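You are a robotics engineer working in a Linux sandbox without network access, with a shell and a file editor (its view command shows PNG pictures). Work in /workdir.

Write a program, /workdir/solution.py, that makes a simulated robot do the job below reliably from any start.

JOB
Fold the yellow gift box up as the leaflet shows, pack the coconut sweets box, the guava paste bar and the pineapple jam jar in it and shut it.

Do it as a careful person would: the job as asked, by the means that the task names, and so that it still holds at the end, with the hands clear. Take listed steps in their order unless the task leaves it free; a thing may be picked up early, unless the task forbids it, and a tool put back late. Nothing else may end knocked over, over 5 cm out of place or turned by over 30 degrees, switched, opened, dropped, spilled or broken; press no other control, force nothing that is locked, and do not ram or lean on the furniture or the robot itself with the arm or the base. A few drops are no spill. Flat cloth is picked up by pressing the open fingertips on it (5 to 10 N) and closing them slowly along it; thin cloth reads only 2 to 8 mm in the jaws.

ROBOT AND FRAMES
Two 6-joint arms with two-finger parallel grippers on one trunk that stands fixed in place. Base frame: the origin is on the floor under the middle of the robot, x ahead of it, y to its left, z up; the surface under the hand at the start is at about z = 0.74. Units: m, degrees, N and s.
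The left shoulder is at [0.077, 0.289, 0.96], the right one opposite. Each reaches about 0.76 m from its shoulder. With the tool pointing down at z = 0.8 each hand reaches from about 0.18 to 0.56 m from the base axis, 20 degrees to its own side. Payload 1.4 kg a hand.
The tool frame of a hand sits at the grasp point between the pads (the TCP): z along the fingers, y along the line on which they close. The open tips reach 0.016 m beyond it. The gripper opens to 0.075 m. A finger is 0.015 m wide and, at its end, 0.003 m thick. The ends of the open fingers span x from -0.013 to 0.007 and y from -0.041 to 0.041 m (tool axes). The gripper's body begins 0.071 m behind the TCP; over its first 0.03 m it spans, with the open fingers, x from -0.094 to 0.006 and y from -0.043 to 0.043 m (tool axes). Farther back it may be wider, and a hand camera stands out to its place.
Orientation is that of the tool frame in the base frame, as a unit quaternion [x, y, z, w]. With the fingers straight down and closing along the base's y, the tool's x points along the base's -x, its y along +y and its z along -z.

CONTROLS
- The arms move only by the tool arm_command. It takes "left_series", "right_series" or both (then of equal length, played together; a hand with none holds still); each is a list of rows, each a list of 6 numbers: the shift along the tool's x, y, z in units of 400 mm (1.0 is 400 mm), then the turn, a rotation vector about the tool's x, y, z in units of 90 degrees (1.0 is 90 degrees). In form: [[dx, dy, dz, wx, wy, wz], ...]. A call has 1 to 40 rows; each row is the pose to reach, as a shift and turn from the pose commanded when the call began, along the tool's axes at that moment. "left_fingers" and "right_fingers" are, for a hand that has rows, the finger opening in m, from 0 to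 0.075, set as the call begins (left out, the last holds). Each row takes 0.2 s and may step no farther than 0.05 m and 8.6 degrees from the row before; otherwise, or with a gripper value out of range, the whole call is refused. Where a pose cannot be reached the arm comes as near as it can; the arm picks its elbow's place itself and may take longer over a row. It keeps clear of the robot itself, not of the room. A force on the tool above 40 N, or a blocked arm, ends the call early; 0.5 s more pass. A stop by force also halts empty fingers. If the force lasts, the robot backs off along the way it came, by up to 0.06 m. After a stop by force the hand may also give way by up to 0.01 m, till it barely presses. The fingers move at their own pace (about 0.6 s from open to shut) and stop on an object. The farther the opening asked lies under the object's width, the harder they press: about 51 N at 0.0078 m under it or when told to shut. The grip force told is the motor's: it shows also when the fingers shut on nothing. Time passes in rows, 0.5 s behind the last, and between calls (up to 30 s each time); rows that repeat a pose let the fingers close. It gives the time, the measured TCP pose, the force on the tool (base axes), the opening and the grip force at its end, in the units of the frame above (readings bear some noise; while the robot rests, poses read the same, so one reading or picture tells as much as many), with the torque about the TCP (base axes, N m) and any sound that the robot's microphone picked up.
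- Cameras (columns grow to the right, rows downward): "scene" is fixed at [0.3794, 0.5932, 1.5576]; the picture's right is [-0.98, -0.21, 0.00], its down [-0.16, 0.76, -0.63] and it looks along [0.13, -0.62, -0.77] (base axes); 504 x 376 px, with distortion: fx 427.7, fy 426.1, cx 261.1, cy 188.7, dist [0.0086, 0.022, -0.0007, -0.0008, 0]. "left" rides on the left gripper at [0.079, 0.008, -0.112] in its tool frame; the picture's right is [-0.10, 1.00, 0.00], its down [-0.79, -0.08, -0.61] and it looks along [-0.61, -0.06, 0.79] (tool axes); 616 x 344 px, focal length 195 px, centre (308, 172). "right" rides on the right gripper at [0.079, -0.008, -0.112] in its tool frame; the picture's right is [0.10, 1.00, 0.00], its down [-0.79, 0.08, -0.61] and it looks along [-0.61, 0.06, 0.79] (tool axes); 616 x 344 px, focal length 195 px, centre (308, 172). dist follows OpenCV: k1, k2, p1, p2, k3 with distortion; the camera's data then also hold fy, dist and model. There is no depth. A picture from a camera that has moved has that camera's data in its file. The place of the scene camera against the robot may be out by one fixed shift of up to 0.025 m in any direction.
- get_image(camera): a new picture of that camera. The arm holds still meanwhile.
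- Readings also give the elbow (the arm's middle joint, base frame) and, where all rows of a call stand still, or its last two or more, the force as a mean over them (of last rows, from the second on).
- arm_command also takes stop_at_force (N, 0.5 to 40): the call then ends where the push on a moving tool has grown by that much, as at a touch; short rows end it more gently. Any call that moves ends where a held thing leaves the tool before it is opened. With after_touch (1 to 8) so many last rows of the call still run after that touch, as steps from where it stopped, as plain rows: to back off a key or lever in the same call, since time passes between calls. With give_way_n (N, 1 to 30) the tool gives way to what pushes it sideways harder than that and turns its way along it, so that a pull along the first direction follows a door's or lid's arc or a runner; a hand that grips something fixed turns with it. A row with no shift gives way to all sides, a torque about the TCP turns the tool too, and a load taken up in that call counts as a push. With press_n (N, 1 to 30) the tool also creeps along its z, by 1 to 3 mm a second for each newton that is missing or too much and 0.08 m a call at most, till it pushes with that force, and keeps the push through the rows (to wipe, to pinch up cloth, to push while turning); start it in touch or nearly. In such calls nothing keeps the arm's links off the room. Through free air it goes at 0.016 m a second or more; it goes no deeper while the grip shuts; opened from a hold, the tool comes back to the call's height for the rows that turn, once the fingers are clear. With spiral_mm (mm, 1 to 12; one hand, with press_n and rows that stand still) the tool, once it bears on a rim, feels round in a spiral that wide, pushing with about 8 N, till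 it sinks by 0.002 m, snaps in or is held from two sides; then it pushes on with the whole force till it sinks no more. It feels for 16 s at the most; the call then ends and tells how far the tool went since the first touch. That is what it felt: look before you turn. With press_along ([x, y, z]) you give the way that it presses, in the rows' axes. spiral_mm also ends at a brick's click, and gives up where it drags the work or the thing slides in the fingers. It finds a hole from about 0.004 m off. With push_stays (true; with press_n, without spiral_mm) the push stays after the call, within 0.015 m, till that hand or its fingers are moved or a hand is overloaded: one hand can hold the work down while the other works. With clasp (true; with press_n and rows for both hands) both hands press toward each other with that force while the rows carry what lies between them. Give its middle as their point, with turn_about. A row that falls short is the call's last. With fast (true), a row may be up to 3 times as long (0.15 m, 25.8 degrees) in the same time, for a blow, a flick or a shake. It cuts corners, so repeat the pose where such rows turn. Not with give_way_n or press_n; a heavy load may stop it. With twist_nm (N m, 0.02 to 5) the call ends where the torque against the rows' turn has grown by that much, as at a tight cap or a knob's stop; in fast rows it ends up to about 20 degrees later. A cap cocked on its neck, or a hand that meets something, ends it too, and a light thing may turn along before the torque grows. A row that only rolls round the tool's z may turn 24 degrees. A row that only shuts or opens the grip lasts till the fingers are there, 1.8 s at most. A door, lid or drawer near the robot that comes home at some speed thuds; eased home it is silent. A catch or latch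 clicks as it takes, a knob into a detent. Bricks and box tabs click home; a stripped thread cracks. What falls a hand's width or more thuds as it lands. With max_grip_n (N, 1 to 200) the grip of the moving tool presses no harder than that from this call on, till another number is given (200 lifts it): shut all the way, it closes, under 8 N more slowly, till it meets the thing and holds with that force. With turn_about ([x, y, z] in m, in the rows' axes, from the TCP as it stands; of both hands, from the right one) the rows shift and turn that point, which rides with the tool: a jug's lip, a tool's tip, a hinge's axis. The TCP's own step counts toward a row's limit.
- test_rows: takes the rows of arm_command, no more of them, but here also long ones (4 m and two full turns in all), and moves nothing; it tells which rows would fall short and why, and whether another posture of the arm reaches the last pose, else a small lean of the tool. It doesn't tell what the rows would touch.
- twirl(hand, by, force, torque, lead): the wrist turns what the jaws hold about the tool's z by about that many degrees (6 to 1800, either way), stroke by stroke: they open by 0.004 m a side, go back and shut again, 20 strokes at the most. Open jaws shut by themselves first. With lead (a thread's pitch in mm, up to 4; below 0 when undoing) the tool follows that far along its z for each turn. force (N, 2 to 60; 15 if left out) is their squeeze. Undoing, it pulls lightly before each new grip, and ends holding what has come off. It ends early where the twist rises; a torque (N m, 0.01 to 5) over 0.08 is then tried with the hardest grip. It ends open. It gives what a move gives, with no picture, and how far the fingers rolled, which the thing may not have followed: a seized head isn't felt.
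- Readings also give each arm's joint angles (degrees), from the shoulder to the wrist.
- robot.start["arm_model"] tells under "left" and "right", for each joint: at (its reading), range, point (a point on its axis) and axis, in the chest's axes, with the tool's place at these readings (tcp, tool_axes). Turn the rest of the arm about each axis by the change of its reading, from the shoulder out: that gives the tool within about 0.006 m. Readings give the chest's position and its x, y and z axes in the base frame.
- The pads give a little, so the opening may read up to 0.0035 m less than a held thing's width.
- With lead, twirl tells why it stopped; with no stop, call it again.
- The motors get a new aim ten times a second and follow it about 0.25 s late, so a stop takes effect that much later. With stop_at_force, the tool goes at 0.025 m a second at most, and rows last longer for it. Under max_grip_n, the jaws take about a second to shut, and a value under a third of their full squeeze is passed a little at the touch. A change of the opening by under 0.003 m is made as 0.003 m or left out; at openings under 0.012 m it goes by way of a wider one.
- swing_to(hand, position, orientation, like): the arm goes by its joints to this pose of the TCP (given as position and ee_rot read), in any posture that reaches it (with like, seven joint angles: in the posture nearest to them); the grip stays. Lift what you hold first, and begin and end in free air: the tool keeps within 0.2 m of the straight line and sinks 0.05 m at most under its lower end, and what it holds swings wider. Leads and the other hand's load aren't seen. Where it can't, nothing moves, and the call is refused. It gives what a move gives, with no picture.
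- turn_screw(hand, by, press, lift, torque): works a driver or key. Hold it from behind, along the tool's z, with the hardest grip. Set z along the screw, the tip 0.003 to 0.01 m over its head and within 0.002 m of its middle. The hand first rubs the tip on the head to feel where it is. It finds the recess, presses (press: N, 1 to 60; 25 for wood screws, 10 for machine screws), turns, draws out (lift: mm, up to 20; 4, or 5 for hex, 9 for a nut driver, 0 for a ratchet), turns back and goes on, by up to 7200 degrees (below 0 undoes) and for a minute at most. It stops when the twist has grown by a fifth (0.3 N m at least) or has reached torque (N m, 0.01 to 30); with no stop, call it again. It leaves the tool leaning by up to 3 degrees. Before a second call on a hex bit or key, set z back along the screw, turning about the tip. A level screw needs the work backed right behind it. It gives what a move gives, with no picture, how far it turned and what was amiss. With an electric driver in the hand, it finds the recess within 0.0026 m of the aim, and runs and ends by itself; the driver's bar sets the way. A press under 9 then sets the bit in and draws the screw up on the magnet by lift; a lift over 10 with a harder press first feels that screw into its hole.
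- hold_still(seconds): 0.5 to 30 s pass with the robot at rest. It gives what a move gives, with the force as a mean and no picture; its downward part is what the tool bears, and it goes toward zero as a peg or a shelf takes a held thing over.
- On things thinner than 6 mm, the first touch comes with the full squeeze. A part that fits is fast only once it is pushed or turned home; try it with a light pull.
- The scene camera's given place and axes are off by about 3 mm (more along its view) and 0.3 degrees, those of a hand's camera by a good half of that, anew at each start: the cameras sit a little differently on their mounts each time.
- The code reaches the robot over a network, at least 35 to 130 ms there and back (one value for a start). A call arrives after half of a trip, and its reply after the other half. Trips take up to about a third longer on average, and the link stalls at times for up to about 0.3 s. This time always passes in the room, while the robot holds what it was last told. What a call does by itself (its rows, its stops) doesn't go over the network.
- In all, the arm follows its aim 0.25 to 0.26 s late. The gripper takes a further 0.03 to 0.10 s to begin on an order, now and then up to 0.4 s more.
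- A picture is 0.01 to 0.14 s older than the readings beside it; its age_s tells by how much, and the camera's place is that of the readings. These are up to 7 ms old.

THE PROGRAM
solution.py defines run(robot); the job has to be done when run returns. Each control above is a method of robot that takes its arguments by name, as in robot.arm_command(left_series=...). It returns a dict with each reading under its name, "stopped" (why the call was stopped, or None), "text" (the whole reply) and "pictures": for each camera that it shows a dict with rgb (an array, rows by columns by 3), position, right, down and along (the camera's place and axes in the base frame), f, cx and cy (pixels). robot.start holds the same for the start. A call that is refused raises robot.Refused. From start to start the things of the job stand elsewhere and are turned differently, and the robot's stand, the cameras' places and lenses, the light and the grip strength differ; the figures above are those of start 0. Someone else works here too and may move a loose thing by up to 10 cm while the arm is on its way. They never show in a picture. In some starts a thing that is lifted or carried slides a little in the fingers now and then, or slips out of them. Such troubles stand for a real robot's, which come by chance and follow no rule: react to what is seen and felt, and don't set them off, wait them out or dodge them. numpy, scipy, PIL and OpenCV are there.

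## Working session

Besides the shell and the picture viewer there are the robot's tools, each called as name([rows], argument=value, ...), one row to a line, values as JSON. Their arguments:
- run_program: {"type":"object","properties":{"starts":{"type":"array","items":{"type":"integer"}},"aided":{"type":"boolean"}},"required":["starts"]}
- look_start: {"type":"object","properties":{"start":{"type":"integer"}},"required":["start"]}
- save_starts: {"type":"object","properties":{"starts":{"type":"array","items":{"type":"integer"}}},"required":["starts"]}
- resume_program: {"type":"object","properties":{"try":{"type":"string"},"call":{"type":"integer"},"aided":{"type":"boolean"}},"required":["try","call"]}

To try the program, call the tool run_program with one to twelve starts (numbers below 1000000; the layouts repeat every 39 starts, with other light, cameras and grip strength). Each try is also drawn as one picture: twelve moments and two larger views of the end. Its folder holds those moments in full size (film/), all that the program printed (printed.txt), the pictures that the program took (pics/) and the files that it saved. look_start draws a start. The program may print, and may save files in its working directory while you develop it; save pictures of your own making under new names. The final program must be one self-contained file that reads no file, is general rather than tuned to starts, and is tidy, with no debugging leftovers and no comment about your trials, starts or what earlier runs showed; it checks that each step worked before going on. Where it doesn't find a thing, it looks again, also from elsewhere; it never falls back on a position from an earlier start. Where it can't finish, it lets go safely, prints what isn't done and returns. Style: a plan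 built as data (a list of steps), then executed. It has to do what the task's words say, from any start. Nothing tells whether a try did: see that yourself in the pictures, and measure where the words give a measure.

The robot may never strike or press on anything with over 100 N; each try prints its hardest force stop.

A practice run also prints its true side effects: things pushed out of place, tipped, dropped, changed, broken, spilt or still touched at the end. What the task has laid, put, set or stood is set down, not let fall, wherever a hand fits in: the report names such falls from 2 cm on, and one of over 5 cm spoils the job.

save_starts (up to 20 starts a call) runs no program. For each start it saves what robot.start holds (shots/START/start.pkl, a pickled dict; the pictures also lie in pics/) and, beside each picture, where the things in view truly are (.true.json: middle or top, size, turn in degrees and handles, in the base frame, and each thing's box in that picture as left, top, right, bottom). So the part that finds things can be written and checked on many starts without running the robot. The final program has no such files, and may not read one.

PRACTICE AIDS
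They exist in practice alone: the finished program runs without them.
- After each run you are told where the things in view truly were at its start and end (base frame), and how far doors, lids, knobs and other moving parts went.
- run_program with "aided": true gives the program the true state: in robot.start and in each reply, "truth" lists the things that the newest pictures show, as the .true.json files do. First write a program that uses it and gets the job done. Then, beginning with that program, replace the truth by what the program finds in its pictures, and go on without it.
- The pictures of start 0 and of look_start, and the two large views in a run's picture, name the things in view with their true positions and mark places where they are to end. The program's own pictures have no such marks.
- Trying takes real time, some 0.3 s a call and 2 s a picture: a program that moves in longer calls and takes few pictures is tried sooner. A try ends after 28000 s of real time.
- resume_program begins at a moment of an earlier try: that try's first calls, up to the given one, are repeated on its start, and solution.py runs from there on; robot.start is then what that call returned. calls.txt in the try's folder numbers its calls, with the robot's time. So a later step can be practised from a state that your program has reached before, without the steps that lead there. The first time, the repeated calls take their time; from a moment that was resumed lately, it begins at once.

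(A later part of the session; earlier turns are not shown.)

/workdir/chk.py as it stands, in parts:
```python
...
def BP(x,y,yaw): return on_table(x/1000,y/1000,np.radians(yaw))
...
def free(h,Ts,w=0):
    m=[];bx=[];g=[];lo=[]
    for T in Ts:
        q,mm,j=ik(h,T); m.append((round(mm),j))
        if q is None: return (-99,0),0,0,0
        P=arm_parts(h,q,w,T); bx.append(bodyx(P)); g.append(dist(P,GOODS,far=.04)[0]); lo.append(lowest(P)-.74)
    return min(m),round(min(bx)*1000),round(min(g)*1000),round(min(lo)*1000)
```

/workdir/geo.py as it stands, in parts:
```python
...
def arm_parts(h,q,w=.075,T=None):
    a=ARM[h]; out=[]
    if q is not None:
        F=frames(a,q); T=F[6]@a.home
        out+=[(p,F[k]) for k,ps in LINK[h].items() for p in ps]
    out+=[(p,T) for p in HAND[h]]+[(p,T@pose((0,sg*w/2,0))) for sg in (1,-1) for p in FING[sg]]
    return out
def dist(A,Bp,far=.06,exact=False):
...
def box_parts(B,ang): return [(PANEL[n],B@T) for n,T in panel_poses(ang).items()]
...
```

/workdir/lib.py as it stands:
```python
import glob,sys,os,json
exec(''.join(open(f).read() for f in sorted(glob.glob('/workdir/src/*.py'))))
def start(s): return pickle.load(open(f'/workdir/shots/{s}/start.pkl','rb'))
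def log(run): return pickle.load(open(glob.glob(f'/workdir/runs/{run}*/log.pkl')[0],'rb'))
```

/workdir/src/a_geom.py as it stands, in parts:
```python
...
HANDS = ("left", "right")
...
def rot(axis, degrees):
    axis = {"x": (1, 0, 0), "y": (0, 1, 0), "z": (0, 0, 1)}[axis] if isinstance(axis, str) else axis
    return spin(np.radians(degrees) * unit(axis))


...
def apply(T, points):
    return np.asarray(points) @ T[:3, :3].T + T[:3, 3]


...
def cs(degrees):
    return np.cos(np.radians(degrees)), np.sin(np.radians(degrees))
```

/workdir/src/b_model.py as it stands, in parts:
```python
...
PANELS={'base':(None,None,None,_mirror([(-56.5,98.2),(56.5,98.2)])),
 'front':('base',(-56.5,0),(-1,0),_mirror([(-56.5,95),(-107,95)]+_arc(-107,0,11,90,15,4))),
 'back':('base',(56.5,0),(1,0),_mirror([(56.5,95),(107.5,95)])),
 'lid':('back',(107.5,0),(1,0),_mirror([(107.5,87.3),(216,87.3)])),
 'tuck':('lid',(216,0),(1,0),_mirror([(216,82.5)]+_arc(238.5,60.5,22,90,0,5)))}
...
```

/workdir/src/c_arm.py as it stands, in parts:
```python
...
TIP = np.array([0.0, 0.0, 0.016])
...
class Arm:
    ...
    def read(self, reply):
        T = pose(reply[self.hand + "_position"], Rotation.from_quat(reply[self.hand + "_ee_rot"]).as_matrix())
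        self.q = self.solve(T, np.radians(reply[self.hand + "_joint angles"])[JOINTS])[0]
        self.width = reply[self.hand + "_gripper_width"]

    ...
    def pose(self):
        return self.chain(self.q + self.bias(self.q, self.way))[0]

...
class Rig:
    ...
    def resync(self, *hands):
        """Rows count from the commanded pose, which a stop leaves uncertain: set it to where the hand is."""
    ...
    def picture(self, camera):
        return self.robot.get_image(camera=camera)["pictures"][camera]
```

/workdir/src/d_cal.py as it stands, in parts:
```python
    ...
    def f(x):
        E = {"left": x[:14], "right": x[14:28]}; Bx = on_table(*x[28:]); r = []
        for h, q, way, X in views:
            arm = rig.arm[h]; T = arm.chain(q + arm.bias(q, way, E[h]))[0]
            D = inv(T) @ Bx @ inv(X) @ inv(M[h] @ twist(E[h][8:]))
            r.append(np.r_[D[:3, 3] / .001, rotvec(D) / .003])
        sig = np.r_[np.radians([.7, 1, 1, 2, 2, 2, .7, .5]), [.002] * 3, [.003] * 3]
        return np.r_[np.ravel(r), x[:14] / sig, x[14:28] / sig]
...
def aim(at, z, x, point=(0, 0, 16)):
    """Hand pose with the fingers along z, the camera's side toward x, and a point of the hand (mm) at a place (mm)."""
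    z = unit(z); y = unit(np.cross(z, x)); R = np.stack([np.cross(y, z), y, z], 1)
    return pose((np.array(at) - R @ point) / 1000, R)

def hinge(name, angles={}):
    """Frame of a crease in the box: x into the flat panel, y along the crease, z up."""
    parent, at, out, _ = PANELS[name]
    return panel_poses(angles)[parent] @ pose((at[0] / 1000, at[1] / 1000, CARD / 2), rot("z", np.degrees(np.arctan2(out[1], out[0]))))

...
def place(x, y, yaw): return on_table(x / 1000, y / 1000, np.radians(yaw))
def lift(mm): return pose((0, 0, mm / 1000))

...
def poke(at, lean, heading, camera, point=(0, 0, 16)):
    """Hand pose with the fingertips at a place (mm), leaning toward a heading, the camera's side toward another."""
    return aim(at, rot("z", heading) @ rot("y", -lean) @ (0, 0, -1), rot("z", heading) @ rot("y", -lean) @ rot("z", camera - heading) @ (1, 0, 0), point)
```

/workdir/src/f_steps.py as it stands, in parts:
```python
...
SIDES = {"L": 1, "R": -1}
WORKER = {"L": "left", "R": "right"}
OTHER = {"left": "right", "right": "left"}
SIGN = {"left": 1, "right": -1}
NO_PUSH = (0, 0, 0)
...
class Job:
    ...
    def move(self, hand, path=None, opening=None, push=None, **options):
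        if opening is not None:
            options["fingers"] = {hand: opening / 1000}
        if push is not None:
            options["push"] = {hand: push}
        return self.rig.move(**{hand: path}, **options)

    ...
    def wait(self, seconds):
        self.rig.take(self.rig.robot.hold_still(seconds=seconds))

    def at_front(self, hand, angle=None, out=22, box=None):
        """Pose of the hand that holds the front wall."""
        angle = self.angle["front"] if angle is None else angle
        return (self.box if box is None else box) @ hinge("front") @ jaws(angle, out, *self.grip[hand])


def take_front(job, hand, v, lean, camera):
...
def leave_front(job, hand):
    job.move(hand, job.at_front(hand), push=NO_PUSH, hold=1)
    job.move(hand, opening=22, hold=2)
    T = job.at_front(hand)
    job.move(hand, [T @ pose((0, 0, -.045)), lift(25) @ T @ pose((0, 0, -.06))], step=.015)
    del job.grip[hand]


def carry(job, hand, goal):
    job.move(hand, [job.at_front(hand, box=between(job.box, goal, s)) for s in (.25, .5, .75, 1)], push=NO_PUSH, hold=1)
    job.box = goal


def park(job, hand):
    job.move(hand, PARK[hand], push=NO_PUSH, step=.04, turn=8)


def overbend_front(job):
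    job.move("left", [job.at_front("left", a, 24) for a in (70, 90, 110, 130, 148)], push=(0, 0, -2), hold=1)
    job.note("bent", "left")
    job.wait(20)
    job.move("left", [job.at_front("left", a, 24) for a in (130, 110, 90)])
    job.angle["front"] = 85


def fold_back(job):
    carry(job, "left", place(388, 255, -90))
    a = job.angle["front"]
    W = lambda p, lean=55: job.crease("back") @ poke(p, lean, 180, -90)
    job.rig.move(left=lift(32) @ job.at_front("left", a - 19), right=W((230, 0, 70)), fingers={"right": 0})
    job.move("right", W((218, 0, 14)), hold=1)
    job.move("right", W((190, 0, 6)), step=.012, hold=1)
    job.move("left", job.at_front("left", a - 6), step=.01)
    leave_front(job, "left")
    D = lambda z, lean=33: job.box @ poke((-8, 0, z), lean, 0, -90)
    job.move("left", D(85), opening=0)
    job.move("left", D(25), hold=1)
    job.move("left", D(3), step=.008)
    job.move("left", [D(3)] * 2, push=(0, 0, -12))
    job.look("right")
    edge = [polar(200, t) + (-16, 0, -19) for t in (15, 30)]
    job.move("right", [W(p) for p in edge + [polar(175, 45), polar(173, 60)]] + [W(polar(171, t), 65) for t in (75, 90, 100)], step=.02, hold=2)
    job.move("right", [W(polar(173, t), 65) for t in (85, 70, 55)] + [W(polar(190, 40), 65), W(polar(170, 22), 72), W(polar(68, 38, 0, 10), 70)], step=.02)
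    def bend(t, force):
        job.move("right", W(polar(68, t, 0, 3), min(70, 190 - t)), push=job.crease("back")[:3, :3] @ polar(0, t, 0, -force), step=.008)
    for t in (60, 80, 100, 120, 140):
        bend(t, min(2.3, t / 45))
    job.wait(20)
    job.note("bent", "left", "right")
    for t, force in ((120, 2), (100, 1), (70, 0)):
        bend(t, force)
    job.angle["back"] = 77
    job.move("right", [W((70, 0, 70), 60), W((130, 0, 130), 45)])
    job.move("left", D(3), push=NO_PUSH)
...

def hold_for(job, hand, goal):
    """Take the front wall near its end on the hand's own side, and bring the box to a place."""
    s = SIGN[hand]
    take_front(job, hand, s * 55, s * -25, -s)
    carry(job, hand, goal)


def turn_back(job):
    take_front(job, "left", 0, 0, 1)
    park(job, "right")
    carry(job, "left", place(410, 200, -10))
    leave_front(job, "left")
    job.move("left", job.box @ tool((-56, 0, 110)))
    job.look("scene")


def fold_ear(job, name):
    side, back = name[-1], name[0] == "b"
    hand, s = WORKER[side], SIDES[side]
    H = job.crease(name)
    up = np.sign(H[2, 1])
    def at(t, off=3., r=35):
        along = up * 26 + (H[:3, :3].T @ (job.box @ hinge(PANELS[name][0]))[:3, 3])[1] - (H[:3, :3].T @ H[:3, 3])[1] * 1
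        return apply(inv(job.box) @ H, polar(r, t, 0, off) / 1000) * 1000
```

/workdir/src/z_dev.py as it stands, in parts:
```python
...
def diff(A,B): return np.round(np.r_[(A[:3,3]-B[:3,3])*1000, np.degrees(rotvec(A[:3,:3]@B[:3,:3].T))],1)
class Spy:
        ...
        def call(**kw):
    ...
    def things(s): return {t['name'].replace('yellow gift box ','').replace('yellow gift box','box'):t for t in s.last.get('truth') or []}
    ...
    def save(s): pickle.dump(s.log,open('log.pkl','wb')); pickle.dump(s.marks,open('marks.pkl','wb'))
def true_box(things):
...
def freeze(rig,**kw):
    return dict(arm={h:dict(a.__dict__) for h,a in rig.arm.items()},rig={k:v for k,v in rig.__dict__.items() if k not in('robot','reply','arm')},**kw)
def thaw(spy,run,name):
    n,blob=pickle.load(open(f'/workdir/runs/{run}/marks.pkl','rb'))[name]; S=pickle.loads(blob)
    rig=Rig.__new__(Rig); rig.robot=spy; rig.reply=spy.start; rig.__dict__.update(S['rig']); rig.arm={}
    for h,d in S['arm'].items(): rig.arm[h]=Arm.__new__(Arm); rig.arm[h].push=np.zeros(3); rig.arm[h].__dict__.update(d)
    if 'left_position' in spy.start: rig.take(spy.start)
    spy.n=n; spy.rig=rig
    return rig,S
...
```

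```bash
cd /workdir && cat e15.py; echo -----; cat e16.py; echo ----; cat e17.py; echo ----; cat e18.py; echo ----; cat e20.py; ls runs | tail -15; cat shots/0/pics/*scene*.true.json | head -c 3000
```

```text
def run(robot):
    spy=Spy(robot); rig,S=thaw(spy,'022_start7','edge'); B=S['B']
    try:
        h='left'; A=rig.arm[h]
        def tips():
            w=A.width/2; return (apply(inv(B)@A.pose(),np.array([[0,-w,.016],[0,w,.016]]))*1000).round(1).tolist()
        def rep(t=''): print(tips(),round(A.width*1000,1),rig.reply[h+'_grip_force'],rig.reply[h+'_wrist_force'],end=' '); spy.angles(t)
        H=B@hinge('front')
        P=lambda r,z,t,w: H@jaws(0,r,-30,-15,-1,z,90+t,w)
        rig.move(left=P(-9,60,-14,72),fingers={h:.072}); rig.picture('scene')
        rig.move(left=P(-9,20,-14,72)); rig.settle(h); rep()
        rig.move(left=P(-9,2,-14,72),step=.006); rep()
        rig.move(left=[A.goal]*3,push={h:(0,0,-12)}); rep()
        rig.move(fingers={h:0},hold=8,max_grip_n=8); rep('shut')
        for t in (0,25,45):
            rig.move(left=P(-4,2,t,A.width*1000),turn=3); rep(t)
        rig.move(fingers={h:.06},hold=3); rep('open')
        rig.move(left=P(-4,2,45,60),push={h:(0,0,0)}); rep()
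        J=lambda a,r=18,**k: H@jaws(a,r,-30,-15,-1,**k)
        rig.move(left=[P(-4,15,10,60),J(65)]); rep('straddle')
        rig.move(fingers={h:0},hold=4,max_grip_n=25); rep('pinch')
        spy.mark('pinch',freeze(rig,B=B))
        for top in (95,115,130,145):
            rig.move(left=[J(a) for a in np.linspace(top-40,top,5)],push={h:(0,0,-3)}); rep(top)
            rig.move(left=[J(a) for a in np.linspace(top,top-35,5)]); rep()
            rig.move(fingers={h:.04},hold=3); rep('rest')
            if top<145: rig.move(fingers={h:0},hold=4)
        rig.move(left=J(115,80),push={h:(0,0,0)}); robot.hold_still(seconds=20)
        rig.picture('scene');spy.angles('free')
    finally: spy.save()
-----
def run(robot):
    spy=Spy(robot); rig,S=thaw(spy,'028_start7','pinch'); B=S['B']
    try:
        h='left'; A=rig.arm[h]
        def fw(): return spy.things()['front wall']['now']
        def rep(t=''): print(t,rig.reply['t'],fw(),rig.reply[h+'_wrist_force'],rig.reply[h+'_ft_torque'])
        def wait(s): rig.take(spy.hold_still(seconds=s))
        H=on_table(.39,.09,.25)@hinge('front')
        J=lambda a,r=24,**k: H@jaws(a,r,-30,-15,-1,**k)
        for dwell in (0,30):
            rig.move(left=[J(a) for a in np.linspace(70,112,5)],push={h:(0,0,-1)}); rep('bent')
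            for k in range(dwell//10): wait(10); rep('dwell')
            rig.move(left=[J(a) for a in np.linspace(112,70,5)],push={h:(0,0,0)}); rep()
            rig.move(fingers={h:.05},hold=2); rep('rest')
            for s in (1,2,4,8,15,30): wait(s); rep(' ')
            if not dwell: rig.move(left=J(58)); rig.move(fingers={h:0},hold=4)
    finally: spy.save()
----
def run(robot):
    X=Lab(robot,'028_start7','pinch'); rig=X.rig; L,R=rig.arm['left'],rig.arm['right']
    try:
        B=X.B=place(392,92,15)
        J=lambda B,a,r=22,al=-30,le=-15,c=-1: B@hinge('front')@jaws(a,r,al,le,c)
        rig.move(left=[J(B,a) for a in (70,85,100)],push={'left':(0,0,-2)}); X.rep('bent')
        B2=place(400,190,-10)
        rig.move(left=J(B,75),push={'left':(0,0,-1)}); rig.move(left=J(B2,75),right=tool((380,-150,900),20,30))
        rig.move(left=J(B2,50),push={'left':Z0}); rig.move(fingers={'left':.04},hold=2); rig.move(left=J(B2,60,90))
        rig.move(left=J(B2,90,110,0,0,-1)); rig.move(left=B2@tool((-56,0,110),0,0,0)); rig.move(left=J(B2,90,110,0,0,1))
        B=X.see('regrasp',expect=B2); print(planar(B)); a=X.now('front wall',50)
        P=lambda B,a,r=18: J(B,a,r,25,0,1)
        rig.move(left=[P(B,a+15,75),P(B,a+10,45),P(B,a+10)]); rig.move(fingers={'left':0},hold=4,max_grip_n=30); X.rep('pinch','left')
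        B3=place(410,260,-90)
        rig.move(left=[P(between(B,B3,s),a+10) for s in (.25,.5,.75,1)]); B=X.see('turned',expect=B3); print(planar(B))
        X.mark('turned',a=a)
        H=B3@hinge('back')
        W=lambda p,lean=55: H@tool(p,lean,180,-90)
        rig.move(left=lift(25)@P(B3,a-10),right=W((230,0,60)),fingers={'right':0}); X.see('lifted')
        rig.move(left=lift(40)@P(B3,a-20)); X.see('lifted',cam='right')
    finally: X.spy.save()
----
def run(robot):
    X=Lab(robot,'031_start7','turned'); rig=X.rig; L,R=rig.arm['left'],rig.arm['right']
    try:
        B=X.B=place(388,255,-90); a=46; rig.resync(*HANDS)
        P=lambda B,a,r=23: B@hinge('front')@jaws(a,r,25,0,1)
        H=B@hinge('back')
        W=lambda p,lean=55: H@poke(p,lean,180,-90)
        rig.move(left=lift(35)@P(B,a-19),right=W((235,0,60)),fingers={'right':0})
        rig.move(right=W((230,0,15)),hold=1); rig.move(right=W((190,0,6)),step=.012,hold=1)
        rig.move(left=P(B,a-6),step=.01,hold=1); rig.move(fingers={'left':.016},hold=2)
        rig.move(left=P(B,a-4,70),step=.012); X.see('let go',cam='right')
        D=lambda z,lean=40: B@poke((-20,0,z),lean,0,-90)
        rig.move(left=[D(70),D(20)],fingers={'left':0},hold=2); rig.move(left=D(3),step=.008); rig.move(left=[D(3)]*2,push={'left':(0,0,-9)})
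        B=X.see('held',cam='right'); X.mark('held'); H=B@hinge('back')
        E=lambda f: polar(200,f)+(-16,0,-19)
        rig.move(right=[W(p) for p in (E(15),E(30),polar(175,45),polar(165,60),(72,0,70),(45,0,36),(25,0,35))],step=.015); X.rep('','left','right')
        def bend(t,lean,F=2.5):
            rig.move(right=W(polar(40,t,0,4),lean),push={'right':H[:3,:3]@polar(0,t,0,-F)},step=.008,hold=1)
        for dwell in (0,30,90):
            for t,lean in ((80,55),(100,55),(120,50),(142,48)): bend(t,lean); X.rep(t,'left','right')
            insist(rig,'right'); X.rep('insist','right')
            for k in range(dwell//30): X.wait(30)
            X.rep('dwell','right')
            for t,lean,F in ((120,50,2),(100,55,1),(60,55,0)): bend(t,lean,F)
            X.rep('rest')
            if dwell==0: X.mark('b0')
        rig.move(right=W((70,0,40)));rig.move(left=D(3),push={'left':Z0}); rig.move(left=D(70,45)@pose((0,0,-.03)))
        X.see('done',cam='left'); X.mark('back')
    finally: X.spy.save()
----
def run(robot):
    X=Lab(robot,'036_start7','held'); rig=X.rig; L,R=rig.arm['left'],rig.arm['right']
    try:
        B=X.B; H=B@hinge('back')
        W=lambda p,lean=55: H@poke(p,lean,180,-90)
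        rig.move(left=L.goal,push={'left':(0,0,-12)})
        E=lambda f: polar(200,f)+(-16,0,-19)
        rig.move(right=[W(p) for p in (E(15),E(30),polar(175,45),polar(173,60))]+[W(polar(171,t),65) for t in (75,90,100)],step=.02,hold=2); X.rep('','left','right')
        rig.move(right=[W(polar(173,t),65) for t in (85,70,55)]+[W(polar(190,40),65),W(polar(170,22),72)],step=.02); X.rep('free','left','right')
        rig.move(right=W(polar(68,38,0,10),72)); X.rep('free','left','right')
        def bend(t,F=2.):
            rig.move(right=W(polar(68,t,0,3),min(70,190-t)),push={'right':H[:3,:3]@polar(0,t,0,-F)},step=.008,hold=1)
        for dwell in (0,30,90):
            for t in (60,80,100,120,145):
                bend(t,min(2.3,t/45))
                if not dwell: X.rep(t,'left','right')
            insist(rig,'right'); X.rep('insist','right')
            for k in range(dwell//30): X.wait(30)
            for t,F in ((120,2),(100,1),(80,0),(55,0)): bend(t,F)
            X.rep('rest')
            if dwell==0: X.mark('b0')
        rig.move(right=W((110,0,60),60));rig.move(left=L.goal,push={'left':Z0}); rig.move(left=L.goal@pose((0,0,-.09)))
        X.see('done',cam='left'); X.mark('back')
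    finally: X.spy.save()
025_start7
026_start7
027_start7
028_start7
029_start7
030_start7
031_start7
032_start7
033_start3
033_start7
034_start7
035_start7
036_start7
037_start7
038_start7
{"time_s": 0.0, "things": [{"name": "yellow gift box", "centre": [0.398, 0.077, 0.741], "size": [0.196, 0.113, 0.003], "yaw": -82.0, "tilt": 0, "foot_top_z": [0.74, 0.743], "box": [277, 209, 332, 287]}, {"name": "coconut sweets box", "centre": [0.568, -0.159, 0.765], "size": [0.072, 0.042, 0.03], "yaw": -59.0, "tilt": 0, "foot_top_z": [0.75, 0.78], "box": [241, 139, 265, 169]}, {"name": "yellow gift box inside", "top": [0.402, 0.078, 0.743], "size": [0.152, 0.086], "yaw": -82.0}, {"name": "guava paste bar", "centre": [0.492, -0.198, 0.762], "size": [0.072, 0.036, 0.024], "yaw": -59.0, "tilt": 0, "foot_top_z": [0.75, 0.774], "box": [273, 135, 296, 162]}, {"name": "pineapple jam jar", "centre": [0.42, -0.237, 0.769], "size": [0.043, 0.043, 0.039], "yaw": -62.0, "tilt": 0, "foot_top_z": [0.75, 0.789], "box": [305, 135, 322, 150]}, {"name": "yellow gift box front wall", "centre": [0.317, 0.065, 0.741], "moves": "turns", "axis": [-0.15, 0.99, 0.0], "pivot": [0.342, 0.069, 0.741], "now": -0.0, "shut_open": [90.0, 0.0], "box": [328, 216, 356, 287]}, {"name": "yellow gift box left front ear", "centre": [0.301, 0.184, 0.741], "handles": [[0.302, 0.204, 0.741]], "moves": "turns", "axis": [0.99, 0.15, 0.0], "pivot": [0.302, 0.159, 0.741], "now": -0.0, "shut_open": [90.0, 0.0], "box": [333, 285, 355, 310]}, {"name": "yellow gift box right inner wall", "centre": [0.425, -0.102, 0.741], "handles": [[0.427, -0.119, 0.741]], "moves": "turns", "axis": [-0.99, -0.15, 0.0], "pivot": [0.421, -0.077, 0.741], "now": 0.0, "shut_open": [90.0, 0.0], "box": [282, 176, 325, 193]}, {"name": "yellow gift box left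 outer wall", "centre": [0.38, 0.2, 0.741], "moves": "turns", "axis": [0.99, 0.15, 0.0], "pivot": [0.384, 0.175, 0.741], "now": 0.0, "shut_open": [90.0, 0.0], "box": [276, 284, 333, 310]}, {"name": "yellow gift box right wall top", "centre": [0.421, -0.074, 0.741], "moves": "turns", "axis": [-0.99, -0.15, 0.0], "pivot": [0.42, -0.07, 0.741], "now": 0.0, "shut_open": [90.0, 0.0], "box": [282, 190, 325, 194]}, {"name": "yellow gift box right front ear", "centre": [0.336, -0.053, 0.741], "handles": [[0.343, -0.072, 0.741]], "moves": "turns", "axis": [-0.99, -0.15, 0.0], "pivot": [0.33, -0.029, 0.741], "now": -0.0, "shut_open": [90.0, 0.0], "box": [328, 195, 337, 202]}, {"name": "sweets board", "centre": [0.492, -0.198, 0.745], "size": [0.12, 0.25, 0.01], "yaw": -62.0, "tilt": 0, "foot_top_z": [0.74, 0.75], "box": [233, 132, 330, 179]}, {"name": "yellow gift box left wall top", "centre": [0.376, 0.229, 0.741], "moves": "turns", "axis": [0.99, 0.15, 0.0], "pivot": [0.376, 0.225, 0.741], "now": 0.0, "shut_open": [90.0, 0.0], "box": [278, 307, 331, 313]}, {"name": "yellow gift box right outer wall", "centre": [0.416, -0.045, 0.741], "moves": "turns", "axis": [-0.99, -0.15, 0.0], "pivot": [0.413, -0.02, 0.741], "now": -0.0, "shut_open": [90.0, 0.0], "box": [280, 193, 328, 211]}, {"name": "yellow gift box left inner wall", "centre": [0.371, 0.257, 0.741], "handles": [[0.369, 
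```

View /workdir/start0/pics/000_scene.png

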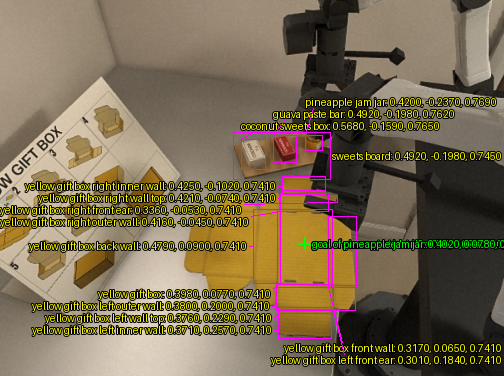

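```bash
cd /workdir && python3 - <<'E'
s=open('src/f_steps.py').read()
i=s.index('def fold_ear')
s=s[:i]+'''def fold_ear(job, name):
    """Sweep an ear round with the fingertips, far enough that it stays square."""
    side, end = name[-1], 1 if name[0] == "b" else -1
    hand, s = WORKER[side], SIDES[side]
    wall = hinge(PANELS[name][0]) @ pose(R=rot("y", -job.angle[PANELS[name][0]]))
    lean, camera = (45, 0) if end > 0 else (40, s * 90)
    def at(t, r=35, off=4., height=28):
        c, n = cs(t)
        point = np.array([height, end * s * (95 + r * c + off * n), r * n - off * c])
        return job.box @ poke(apply(wall, point / 1000) * 1000, lean, -s * 90, camera)
    job.move(hand, [lift(60) @ at(0, 50, 20), at(0, 42, 18)], opening=0, hold=1)
    job.note("at", *HANDS)
    for t in (30, 60, 90, 120, 140, 160):
        job.move(hand, [at(t - 15), at(t)], step=.012, hold=1)
        job.note(t, hand)
    job.wait(5)
    job.move(hand, [at(t) for t in (140, 120, 100, 80)] + [at(80, 35, 20)], step=.015)
    job.move(hand, lift(60) @ at(80, 35, 40))
    job.note("rest")
'''
open('src/f_steps.py','w').write(s)
s=open('src/z_dev.py').read()
s+='''
NAMES={'front':'front wall','back':'back wall','lid':'lid','tuck':'tuck flap'}
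for _s,_w in (('L','left'),('R','right')): NAMES.update({'fear'+_s:_w+' front ear','bear'+_s:_w+' back ear','outer'+_s:_w+' outer wall','top'+_s:_w+' wall top','inner'+_s:_w+' inner wall','wing'+_s:_w+' lid wing'})
class Dev(Job):
    def __init__(s,robot,run,name):
        s.spy=Spy(robot); s.rig,S=thaw(s.spy,run,name); s.mock=type(robot).__name__=='Mock'
        s.box=S.get('B'); s.angle={}; s.grip={}; s.__dict__.update(S.get('job',{}))
    def true(s):
        T=s.spy.things(); return {k:T[v]['now'] for k,v in NAMES.items() if v in T}
    def look(s,cam):
        if s.mock: return
        s.rig.picture(cam); s.note('look '+cam)
        try: s.box=true_box(s.spy.last['truth']); s.angle.update({k:v for k,v in s.true().items() if k in s.angle and not(k=='front' and s.grip)})
        except KeyError: print('no box')
    def note(s,tag='',*hands):
        if s.mock: return
        t=str(tag)
        for h in hands:
            a=s.rig.arm[h]; p=apply(inv(s.box)@a.pose(),TIP)*1000; e=p-apply(inv(s.box)@a.goal,TIP)*1000
            t+=' %s(%d,%d,%d)e(%d,%d,%d)w%.0f'%(h[0],*p.round(),*e.round(),a.width*1000)
        try:
            B=true_box(s.spy.last['truth']); d=diff(B,s.box); b=s.spy.things()['box']; t+=' box%+d,%+d,%+d'%(d[0],d[1],d[5])+(' z%d t%d'%(b['centre'][2]*1000-741,b['tilt']) if b['tilt'] or b['centre'][2]>.742 else '')
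        except KeyError: pass
        print(s.spy.n,t,' '.join('%s=%.0f'%kv for kv in s.true().items() if abs(kv[1])>1.5))
    def mark(s,name): s.spy.mark(name,freeze(s.rig,job={k:v for k,v in s.__dict__.items() if k not in('spy','rig','mock')}))
    def do(s,f,*a):
        f(s,*a); s.mark('_'.join([f.__name__]+[x for x in a if isinstance(x,str)]))
    def __enter__(s): return s
    def __exit__(s,*a): s.spy.save()
'''
open('src/z_dev.py','w').write(s)
E
cat > t <<'E'
#!/bin/bash
# ./t eN.py [G] : build, dry-run from the Dev(...) mark named in the file
cd /workdir; ./mk $1 >/dev/null
python3 - "$@" <<'P'
import re,sys,pickle,subprocess
run,name=re.search(r"Dev\(robot,'([^']+)','([^']+)'",open(sys.argv[1]).read()).groups()
n=pickle.load(open(f'runs/{run}/marks.pkl','rb'))[name][0]
print('resume',run,n,flush=True); subprocess.run(['python3','dry.py',run,str(n)]+sys.argv[2:])
P
E
chmod +x t
cat > e21.py <<'E'
def run(robot):
    with Dev(robot,'031_start7','turned') as J:
        J.rig.resync(*HANDS); J.grip['left']=(25,0,1); J.angle['front']=46; J.box=place(410,260,-90)
        J.do(overbend_front); J.do(fold_back); J.do(turn_back)
        J.do(hold_for,'left',place(410,200,-10)); J.do(fold_ear,'bearR'); J.do(fold_ear,'fearR')
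E
./t e21.py G
```

```text
resume 031_start7 55
FAIL Trouble("the right arm can't reach [0.455 0.014 0.843] [  33.   32.  113.   -1.   60. -118.]")
    613 run J.do(hold_for,'left',place(410,200,-10)); J.do(fold_ear,'bearR'); J.do(fold_ear,'fearR')
    606 do f(s,*a); s.mark('_'.join([f.__name__]+[x for x in a if isinstance(x,str)]))
    507 fold_ear job.move(hand, [lift(60) @ at(0, 50, 20), at(0, 42, 18)], opening=0, hold=1)
```

```bash
cd /workdir && cat > c1.py <<'E'
from chk import *
def ear(B,name,t,lean,head,camera,r=35,off=4,height=28,th=80):
    side,end=name[-1],1 if name[0]=='b' else -1; s=SIDES[side]
    wall=hinge(PANELS[name][0])@pose(R=rot('y',-th)); c,n=cs(t)
    return B@poke(apply(wall,np.array([height,end*s*(95+r*c+off*n),r*n-off*c])/1000)*1000,lean,-s*head,s*camera)
if __name__=='__main__':
  B=BP(410,200,-10)
  for name in ('bearR','fearR'):
    for lean,head,cam in [(45,90,0),(45,90,30),(45,90,60),(40,90,90),(45,90,150),(45,90,180),(45,70,30),(45,70,90),(45,110,30),(45,110,90),(45,110,180),(45,70,180),(55,90,30),(55,90,180)]:
        out=[]
        for t in (0,45,90,125,160):
            T=ear(B,name,t,lean,head,cam); ang=dict(front=80,back=80,**{name:t}); 
            if name=='fearR': ang['bearR']=85
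            P=arm_parts('right',None,0,T); d=dist(P,[p for p in box_parts(B,ang) if p[0].name!=name],far=.03); d2=dist([p for i,p in enumerate(P) if i not in(4,7)],[p for p in box_parts(B,ang) if p[0].name==name],far=.03)
            out.append('%d%s/%d'%(d[0]*1000,d[2][:2],d2[0]*1000))
        Ts=[ear(B,name,t,lean,head,cam) for t in (0,90,160)]
        print(name,lean,head,cam,out,free('right',Ts))
E
python3 c1.py
```

```text
bearR 45 90 0 ['20wi/19', '25wi/23', '27fe/26', '20fe/19', '8ba/10'] ((-6, 6), 305, 40, 48)
bearR 45 90 30 ['15wi/19', '17wi/23', '20wi/26', '16wi/17', '1wi/9'] ((25, 6), 304, 40, 50)
bearR 45 90 60 ['3wi/19', '13wi/23', '8wi/26', '0wi/18', '-9wi/7'] ((54, 6), 332, 28, 56)
bearR 40 90 90 ['-12wi/20', '-5wi/23', '3wi/25', '-2wi/18', '-12li/7'] ((58, 3), 365, 37, 62)
bearR 45 90 150 ['7wi/19', '-5wi/23', '-14wi/26', '-9li/14', '-14li/6'] ((56, 5), 305, 40, 50)
bearR 45 90 180 ['20wi/19', '12wi/23', '-6wi/26', '-14wi/14', '-2li/2'] ((55, 5), 297, 40, 48)
bearR 45 70 30 ['19wi/19', '24fe/20', '20fe/28', '12fe/24', '8ba/14'] ((26, 6), 285, 40, 48)
bearR 45 70 90 ['-2wi/19', '17wi/20', '21wi/28', '14wi/25', '0wi/14'] ((69, 2), 343, 40, 52)
bearR 45 110 30 ['6wi/21', '7wi/27', '-1wi/22', '-4wi/11', '-6li/5'] ((20, 6), 328, 35, 56)
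bearR 45 110 90 ['-9wi/21', '-14wi/27', '-11li/22', '-14li/12', '-14li/2'] ((40, 3), 385, 28, 48)
bearR 45 110 180 ['15wi/21', '6wi/27', '-12wi/19', '-14wi/6', '-6li/0'] ((34, 3), 335, 40, 26)
bearR 45 70 180 ['17wi/19', '12wi/20', '-5wi/28', '-14wi/22', '-2li/7'] ((62, 6), 272, 40, 48)
bearR 55 90 30 ['21ou/18', '25ba/23', '19wi/29', '15wi/21', '0wi/7'] ((28, 6), 301, 28, 36)
bearR 55 90 180 ['24ou/18', '26wi/23', '2wi/29', '-12wi/14', '-14wi/1'] ((47, 5), 295, 40, 34)
fearR 45 90 0 ['24ou/19', '26fr/23', '16fr/26', '3fr/14', '-4fr/2'] ((6, 6), 209, 40, 48)
fearR 45 90 30 ['22ou/19', '27ou/23', '18fr/26', '5fr/14', '-3fr/6'] ((36, 6), 207, 40, 50)
fearR 45 90 60 ['21ou/19', '26ou/23', '19fr/26', '15fr/17', '3fr/7'] ((51, 3), 235, 40, 56)
fearR 40 90 90 ['22ou/20', '22fr/23', '28ba/25', '24fr/18', '7fr/7'] ((60, 3), 269, 40, 62)
fearR 45 90 150 ['22ou/19', '19wi/23', '2wi/26', '-2wi/17', '8fr/9'] ((58, 3), 209, 40, 50)
fearR 45 90 180 ['24ou/19', '16wi/23', '2wi/26', '3wi/19', '8fr/10'] ((55, 6), 201, 40, 48)
fearR 45 70 30 ['23ou/21', '24fr/27', '9fr/19', '-1fr/6', '-4fr/1'] ((36, 6), 188, 40, 48)
fearR 45 70 90 ['21ou/21', '21fr/27', '25fr/22', '16fr/12', '0fr/2'] ((50, 3), 247, 40, 52)
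fearR 45 110 30 ['21ou/19', '26ou/20', '23be/28', '13fr/22', '2fr/12'] ((33, 6), 232, 40, 56)
fearR 45 110 90 ['21ou/19', '25ou/20', '27be/28', '25be/25', '11fr/14'] ((51, 5), 289, 40, 48)
fearR 45 110 180 ['17wi/19', '4wi/20', '-14wi/28', '-14wi/24', '-2li/18'] ((49, 5), 235, 40, 26)
fearR 45 70 180 ['23ou/21', '25fr/27', '23wi/21', '20fr/13', '3fr/3'] ((47, 3), 176, 40, 48)
fearR 55 90 30 ['21ou/18', '26ou/23', '20fr/29', '4fr/14', '-3fr/1'] ((39, 3), 205, 40, 36)
fearR 55 90 180 ['24ou/18', '26wi/23', '3wi/29', '3wi/21', '8fr/10'] ((50, 3), 199, 40, 34)
```

```bash
cd /workdir && python3 - <<'E'
s=open('src/f_steps.py').read()
s=s.replace("lean, camera = (45, 0) if end > 0 else (40, s * 90)","lean, heading, camera = (45, 73, 35) if end > 0 else (42, 105, 80)").replace("lean, -s * 90, camera)","lean, -s * heading, s * camera)")
open('src/f_steps.py','w').write(s)
E
./t e21.py G
```

```text
resume 031_start7 55
dry ok
```

resume_program(try="031_start7", call=55, aided=true)

```text
start 7: the program ran to its end; ended at 276 s after 68 calls; force stops 1, the hardest at 40 N; side effects: sweets box front is still touched; picture: runs/039_start7/film.png
truly, at the start (base frame, m): yellow gift box middle [0.481, 0.098, 0.741], turned -84.0 degrees; coconut sweets box middle [0.59, -0.188, 0.765], turned -86.0 degrees; yellow gift box inside top [0.485, 0.099, 0.743], turned -84.0 degrees; guava paste bar middle [0.505, -0.188, 0.762], turned -86.0 degrees; pineapple jam jar middle [0.423, -0.189, 0.769], turned -89.0 degrees; yellow gift box front wall middle [0.399, 0.09, 0.741], turned to 0.0 degrees (shut 90.0, open 0.0); yellow gift box left front ear middle [0.389, 0.209, 0.741], turned to -0.0 degrees (shut 90.0, open 0.0); yellow gift box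 right front ear middle [0.412, -0.029, 0.741], turned to -0.0 degrees (shut 90.0, open 0.0); yellow gift box left outer wall middle [0.469, 0.222, 0.741], turned to -0.0 degrees (shut 90.0, open 0.0); yellow gift box left wall top middle [0.466, 0.25, 0.741], turned to 0.0 degrees (shut 90.0, open 0.0); sweets board middle [0.505, -0.188, 0.745], turned -89.0 degrees; yellow gift box left inner wall middle [0.463, 0.278, 0.741], turned to 0.0 degrees (shut 90.0, open 0.0); yellow gift box right inner wall middle [0.498, -0.082, 0.741], turned to 0.0 degrees (shut 90.0, open 0.0); yellow gift box right outer wall middle [0.493, -0.025, 0.741], turned to -0.0 degrees (shut 90.0, open 0.0); yellow gift box right wall top middle [0.496, -0.054, 0.741], turned to 0.0 degrees (shut 90.0, open 0.0); yellow gift box back wall middle [0.563, 0.106, 0.741], turned to -0.0 degrees (shut 90.0, open 0.0)
truly, at the end (base frame, m): yellow gift box middle [0.414, 0.207, 0.744], turned -99.0 degrees; coconut sweets box middle [0.59, -0.188, 0.765], turned -86.0 degrees; yellow gift box inside top [0.418, 0.206, 0.746], turned -99.0 degrees; guava paste bar middle [0.505, -0.188, 0.762], turned -86.0 degrees; pineapple jam jar middle [0.423, -0.189, 0.769], turned -89.0 degrees; yellow gift box left front ear middle [0.366, 0.334, 0.769], turned to -7.4 degrees (shut 90.0, open 0.0); yellow gift box front wall middle [0.35, 0.216, 0.768], turned to 71.1 degrees (shut 90.0, open 0.0); yellow gift box right front ear middle [0.359, 0.118, 0.773], turned to 89.9 degrees (shut 90.0, open 0.0); yellow gift box left outer wall middle [0.434, 0.329, 0.747], turned to 0.3 degrees (shut 90.0, open 0.0); yellow gift box right wall top middle [0.39, 0.056, 0.742], turned to 0.1 degrees (shut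 90.0, open 0.0); yellow gift box right inner wall middle [0.386, 0.028, 0.742], turned to 0.0 degrees (shut 90.0, open 0.0); yellow gift box left wall top middle [0.438, 0.357, 0.748], turned to 0.0 degrees (shut 90.0, open 0.0); yellow gift box right outer wall middle [0.395, 0.084, 0.742], turned to 1.5 degrees (shut 90.0, open 0.0); yellow gift box left inner wall middle [0.442, 0.385, 0.749], turned to 0.0 degrees (shut 90.0, open 0.0); yellow gift box left back ear middle [0.513, 0.312, 0.747], turned to 0.4 degrees (shut 90.0, open 0.0); yellow gift box back wall middle [0.495, 0.194, 0.744], turned to 0.0 degrees (shut 90.0, open 0.0)
truly, parts that move: yellow gift box front wall turns from 90 (shut) to 0 (open) degrees: 0 at the start, 0 to 144.5 on the way, 71.1 at the end; yellow gift box left front ear turns from 90 (shut) to 0 (open) degrees: -0 at the start, -18.6 to -0 on the way, -7.4 at the end; yellow gift box right front ear turns from 90 (shut) to 0 (open) degrees: -0 at the start, -18.6 to 153.5 on the way, 89.9 at the end; yellow gift box left outer wall turns from 90 (shut) to 0 (open) degrees: -0 at the start, -0 to 0.4 on the way, 0.3 at the end; yellow gift box left wall top turns from 90 (shut) to 0 (open) degrees: 0 at the start, 0 to 0 on the way, 0 at the end; yellow gift box left inner wall turns from 90 (shut) to 0 (open) degrees: 0 at the start, 0 to 0 on the way, 0 at the end; yellow gift box right inner wall turns from 90 (shut) to 0 (open) degrees: 0 at the start, 0 to 0 on the way, 0 at the end; yellow gift box right outer wall turns from 90 (shut) to 0 (open) degrees: -0 at the start, -0.1 to 1.6 on the way, 1.5 at the end
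58 bent l(-31,-25,17)e(6,0,3)w3 box+0,-10,-1 z2 t2 front=142 back=2 fearL=-9 fearR=-9
MARK overbend_front 60
73 look right box-3,-3,+0 front=71 fearL=-8 fearR=-8
81 bent l(-15,3,0)e(-4,-1,-3)w0 r(6,-5,39)e(-1,-5,-9)w0 box+0,+0,+0 front=70 fearL=-8 fearR=-8
88 look left box-1,-1,+0 front=70 fearL=-8 fearR=-8
MARK fold_back 88
91 pinch l(-64,-3,19)e(0,-3,-3)w2 box+0,+0,+0 front=70 fearL=-8 fearR=-8
98 look scene box+0,+0,+0 front=71 fearL=-8 fearR=-8
MARK turn_back 98
101 pinch l(-68,54,18)e(-4,-1,-4)w2 box-2,+0,+0 front=72 fearL=-8 fearR=-8
MARK hold_for_left 102
  ! 103 stopped in row 27 (right hand): the force on the tool passed its limit at 40 N (the readin []
104 at l(-64,57,22)e(0,2,0)w2 r(87,-144,4)e(0,0,0)w0 box+1,+3,+1 z3 t1 front=71 fearL=-8 fearR=-8
105 30 r(84,-129,12)e(0,-1,-4)w0 box+1,+3,+1 z3 t1 front=71 fearL=-8
106 60 r(85,-116,29)e(0,0,-1)w0 box+1,+3,+1 z3 t1 front=71 fearL=-8
107 90 r(84,-99,39)e(0,0,2)w0 box+1,+3,+1 z3 t1 front=71 fearL=-8
108 120 r(85,-82,34)e(0,-1,0)w0 box+1,+3,+1 z3 t1 front=71 fearL=-8
109 140 r(84,-72,27)e(0,-2,0)w0 box+1,+3,+1 z3 t1 front=71 fearL=-8
110 160 r(84,-64,17)e(0,-1,0)w0 box+1,+3,+1 z3 t1 front=71 fearL=-8
113 rest box+1,+3,+1 z3 t1 front=71 fearL=-8
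MARK fold_ear_bearR 113
114 at l(-64,57,22)e(0,2,0)w2 r(-84,-143,17)e(-1,-6,-5)w0 box+0,+3,+1 z3 t1 front=71 fearL=-8 fearR=-7
115 30 r(-60,-133,29)e(-7,-5,-4)w0 box+4,+4,+1 z3 t1 front=70 fearL=-7 fearR=19
116 60 r(-45,-122,33)e(-6,-6,-3)w0 box+5,+6,+1 z3 t1 front=71 fearL=-7 fearR=45
117 90 r(-33,-104,38)e(-1,-5,-1)w0 box+5,+6,+1 z3 t2 front=71 fearL=-7 fearR=75
118 120 r(-36,-89,34)e(-1,-8,-5)w0 box+5,+6,+1 z3 t2 front=71 fearL=-7 fearR=100
119 140 r(-39,-79,32)e(2,-8,-4)w0 box+5,+6,+1 z3 t2 front=71 fearL=-7 fearR=124 outerR=2
120 160 r(-48,-68,32)e(3,-5,-1)w0 box+5,+6,+1 z3 t2 front=71 fearL=-7 fearR=153
123 rest box+4,+6,+1 z3 t1 front=71 fearL=-7 fearR=90
MARK fold_ear_fearR 123
```

```bash
cd /workdir && cat > ang.py <<'E'
from lib import *
Lg=log(sys.argv[1]); lo,hi=int(sys.argv[2]),int(sys.argv[3])
for e in Lg:
    if lo<=e['n']<=hi and e['r'].get('truth'):
        T={t['name'].replace('yellow gift box ',''):t for t in e['r']['truth']}; b=T.get('yellow gift box',{})
        print(e['n'],e['name'][:4],e['r'].get('t'),b.get('centre'),b.get('tilt'),' '.join('%s=%.0f'%(k,T[v]['now']) for k,v in NAMES.items() if v in T and (k in sys.argv[4:] or len(sys.argv)==4 and abs(T[v]['now'])>1.5)))
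E
python3 ang.py 039 56 76 front back
```

```text
56 swin 104.2 [0.413, 0.256, 0.743] 1 front=55 back=0
57 swin 105.1 [0.413, 0.256, 0.743] 1 front=55 back=0
58 arm_ 110.3 [0.41, 0.25, 0.743] 2 front=142 back=2
59 hold 130.9 [0.41, 0.251, 0.742] 1 front=144 back=1
60 arm_ 133.9 [0.405, 0.262, 0.742] 0 front=91 back=-0
61 arm_ 135.6 [0.387, 0.256, 0.743] 1 front=85 back=-0
62 arm_ 138.9 [0.389, 0.259, 0.767] 5 front=62 back=-0
63 arm_ 140.3 [0.388, 0.257, 0.767] 5 front=61 back=-0
64 arm_ 141.8 [0.388, 0.257, 0.767] 5 front=61 back=-0
65 arm_ 143.2 [0.384, 0.251, 0.743] 1 front=77 back=0
66 arm_ 144.4 [0.384, 0.252, 0.742] 1 front=84 back=0
67 arm_ 145.7 [0.384, 0.252, 0.741] 0 front=84 back=0
68 arm_ 147.7 [0.384, 0.252, 0.741] 0 front=84 back=0
69 arm_ 149.6 [0.384, 0.252, 0.741] 0 front=84 back=0
70 arm_ 151.1 [0.384, 0.252, 0.741] 0 front=84 back=0
71 arm_ 152.3 [0.384, 0.252, 0.742] 0 front=78 back=-0
72 arm_ 153.3 [0.384, 0.252, 0.741] 0 front=71 back=0
73 get_ None [0.384, 0.252, 0.741] 0 front=71 back=0
74 arm_ 158.4 [0.384, 0.252, 0.741] 0 front=71 back=0
75 arm_ 163.5 [0.384, 0.252, 0.741] 0 front=71 back=0
76 arm_ 165.2 [0.384, 0.252, 0.741] 0 front=70 back=0
```

```bash
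cd /workdir
python3 - <<'E'
s=open('src/f_steps.py').read()
s=s.replace("left=lift(32) @ job.at_front(\"left\", a - 19)","left=lift(28) @ job.at_front(\"left\", a - 26)")
s=s.replace("D = lambda z, lean=33: job.box @ poke((-8, 0, z), lean, 0, -90)","D = lambda z, lean=40: job.box @ poke((-20, 0, z), lean, 0, -90)")
s=s.replace("for t in (60, 80, 100, 120, 140):","for t in (60, 80, 100, 120, 145):")
i=s.index('def overbend_front'); j=s.index('def fold_back')
s=s[:i]+s[j:]
s=s.replace('''    carry(job, "left", place(410, 200, -10))
    leave_front''','''    carry(job, "left", place(410, 230, -10))
    job.move("left", [job.at_front("left", a, 24) for a in (70, 90, 110, 124)], push=(0, 0, -2), hold=1)
    job.note("bent", "left")
    job.wait(20)
    job.move("left", [job.at_front("left", a, 24) for a in (110, 90, 75)])
    job.angle["front"] = 72
    leave_front''')
s=s.replace('''    carry(job, hand, goal)
''','''    carry(job, hand, goal)
    job.angle["front"] = 88
    job.move(hand, job.at_front(hand), push=(0, 0, -1), hold=1)
''')
s=s.replace('''    job.note("at", *HANDS)
    for t in (30, 60, 90, 120, 140, 160):
        job.move(hand, [at(t - 15), at(t)], step=.012, hold=1)
        job.note(t, hand)
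''','''    job.move(hand, [at(t) for t in range(10, 161, 15)], step=.012, hold=1)
    job.note("bent", *HANDS)
''')
s+='''

def fold_side(job, side):
    """Raise a side wall with the fingertips, roll its inner half over the ears and pinch its tabs home."""
    hand, s = WORKER[side], SIDES[side]
    holder = OTHER[hand]
    def at(point, out, opening=0, u=-15, front=28):
        R = rot("x", -s * out) @ rot("y", -front)
        return job.box @ aim((u, s * (98.2 + point[0]), point[1]), R @ (0, 0, -1), R @ (-1, 0, 0), (0, -s * opening / 2, 16))
    def face(outer, top, r=32):
        way = lambda a: np.array(cs(a))
        return (0, 1.4) + 51.1 * way(outer) + 6.9 * way(outer + top / 2) + r * way(outer + top) + 3 * way(outer + top - 90)
    edge = job.box @ pose((0, -s * .2, 0))
    raised = lift(6) @ edge @ pose(R=rot("x", s * 7)) @ inv(edge) @ job.box
    job.rig.move(**{holder: job.at_front(holder, 65, box=raised), hand: at((135, 70), 45)}, fingers={hand: 0}, push={holder: NO_PUSH})
    job.move(hand, at((125, 12), 45), hold=1)
    job.note("lifted", *HANDS)
    job.move(hand, at((92, 6), 45), step=.012, hold=1)
    job.move(holder, job.at_front(holder), step=.01, push=(0, 0, -1), hold=1)
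    job.note("lowered", *HANDS)
    job.move(hand, [at(108 * np.array(cs(a)) - (15, 18), 45) for a in (20, 35)] + [at(face(45, 18), 45)], step=.015)
    job.note("45", *HANDS)
    for outer, top, out, opening in ((60, 25, 40, 0), (75, 33, 25, 12), (88, 42, 12, 24), (90, 60, 0, 38), (90, 80, 0, 52), (90, 100, 0, 52), (90, 120, 0, 52)):
        job.move(hand, at(face(outer, top), out, opening), opening=opening, step=.012, hold=1)
        job.note((outer, top), hand)
    job.move(hand, at((-3.5, 26), 0), step=.008, hold=1)
    job.note("down", hand)
    job.move(hand, opening=0, hold=8, max_grip_n=25)
    job.note("shut", *HANDS)
    job.move(hand, opening=30, hold=3)
    job.note("open", *HANDS)
    job.move(hand, at((-3.5, 90), 0), step=.015)
    job.look(hand)
'''
open('src/f_steps.py','w').write(s)
E
cat > e21.py <<'E'
def run(robot):
    with Dev(robot,'031_start7','turned') as J:
        J.rig.resync(*HANDS); J.grip['left']=(25,0,1); J.angle['front']=46; J.box=place(410,260,-90)
        J.do(fold_back); J.do(turn_back)
        J.do(hold_for,'left',place(410,230,-10)); J.do(fold_ear,'bearR'); J.do(fold_ear,'fearR'); J.do(fold_side,'R')
E
./t e21.py G
```

```text
resume 031_start7 55
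FAIL Trouble("the left arm can't reach [0.363 0.347 0.782] [-30.  72.  73.  90.  35. -63.]")
    642 run J.do(fold_back); J.do(turn_back)
    636 do f(s,*a); s.mark('_'.join([f.__name__]+[x for x in a if isinstance(x,str)]))
    444 fold_back job.rig.move(left=lift(28) @ job.at_front("left", a - 26), right=W((230, 0, 70)), fingers={"right": 0})
```

```bash
cd /workdir && sed -i 's/lift(28) @ job.at_front("left", a - 26)/lift(42) @ job.at_front("left", a - 19)/' src/f_steps.py && ./t e21.py G
```

```text
resume 031_start7 55
FAIL Trouble("the left arm can't reach [0.328 0.244 0.769] [ -2.  29. 174. -67.  82.  79.]")
    642 run J.do(fold_back); J.do(turn_back)
    636 do f(s,*a); s.mark('_'.join([f.__name__]+[x for x in a if isinstance(x,str)]))
    485 turn_back carry(job, "left", place(410, 230, -10))
    432 carry job.move(hand, [job.at_front(hand, box=between(job.box, goal, s)) for s in (.25, .5, .75, 1)], push=NO_PUSH, hold=1)
```

```bash
cd /workdir && python3 - <<'E'
s=open('src/f_steps.py').read()
i=s.index('def hold_for'); j=s.index('def fold_ear')
s=s[:i]+'''def bend_front(job, hand, angle, force=1):
    start, job.angle["front"] = job.angle["front"], angle
    job.move(hand, [job.at_front(hand, a) for a in np.linspace(start, angle, 5)[1:]], push=(0, 0, -force), hold=1)


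def hold_for(job, hand, goal):
    """Take the front wall near its end on the hand's own side, and bring the box to a place."""
    s = SIGN[hand]
    take_front(job, hand, s * 55, s * -25, -s)
    bend_front(job, hand, 88)
    carry(job, hand, goal)


def turn_back(job):
    take_front(job, "left", 30, 0, 1)
    park(job, "right")
    bend_front(job, "left", 80)
    carry(job, "left", place(410, 200, -10))
    bend_front(job, "left", 124, 2)
    job.note("bent", "left")
    job.wait(20)
    bend_front(job, "left", 88)
    job.look("scene")


def let_go(job, hand):
    bend_front(job, hand, 75, 0)
    leave_front(job, hand)
    park(job, hand)
    job.look("scene")


'''+s[j:]
open('src/f_steps.py','w').write(s)
E
cat > e21.py <<'E'
def run(robot):
    with Dev(robot,'031_start7','turned') as J:
        J.rig.resync(*HANDS); J.grip['left']=(25,0,1); J.angle['front']=46; J.box=place(410,260,-90)
        J.do(fold_back); J.do(turn_back)
        J.do(fold_ear,'bearR'); J.do(fold_ear,'fearR'); park(J,'right'); J.do(let_go,'left')
        J.do(hold_for,'right',place(420,120,10)); J.do(fold_ear,'bearL'); J.do(fold_ear,'fearL');  J.do(fold_side,'L')
E
./t e21.py G
```

```text
resume 031_start7 55
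FAIL Trouble("the left arm can't reach [0.446 0.295 0.855] [  -9.   13.  130.   13.   53. -119.]")
    653 run J.do(hold_for,'right',place(420,120,10)); J.do(fold_ear,'bearL'); J.do(fold_ear,'fearL');  J.do(fold_side,'L')
    645 do f(s,*a); s.mark('_'.join([f.__name__]+[x for x in a if isinstance(x,str)]))
    515 fold_ear job.move(hand, [lift(60) @ at(0, 50, 20), at(0, 42, 18)], opening=0, hold=1)call 39 arms -12 ('camera', 'body')
```

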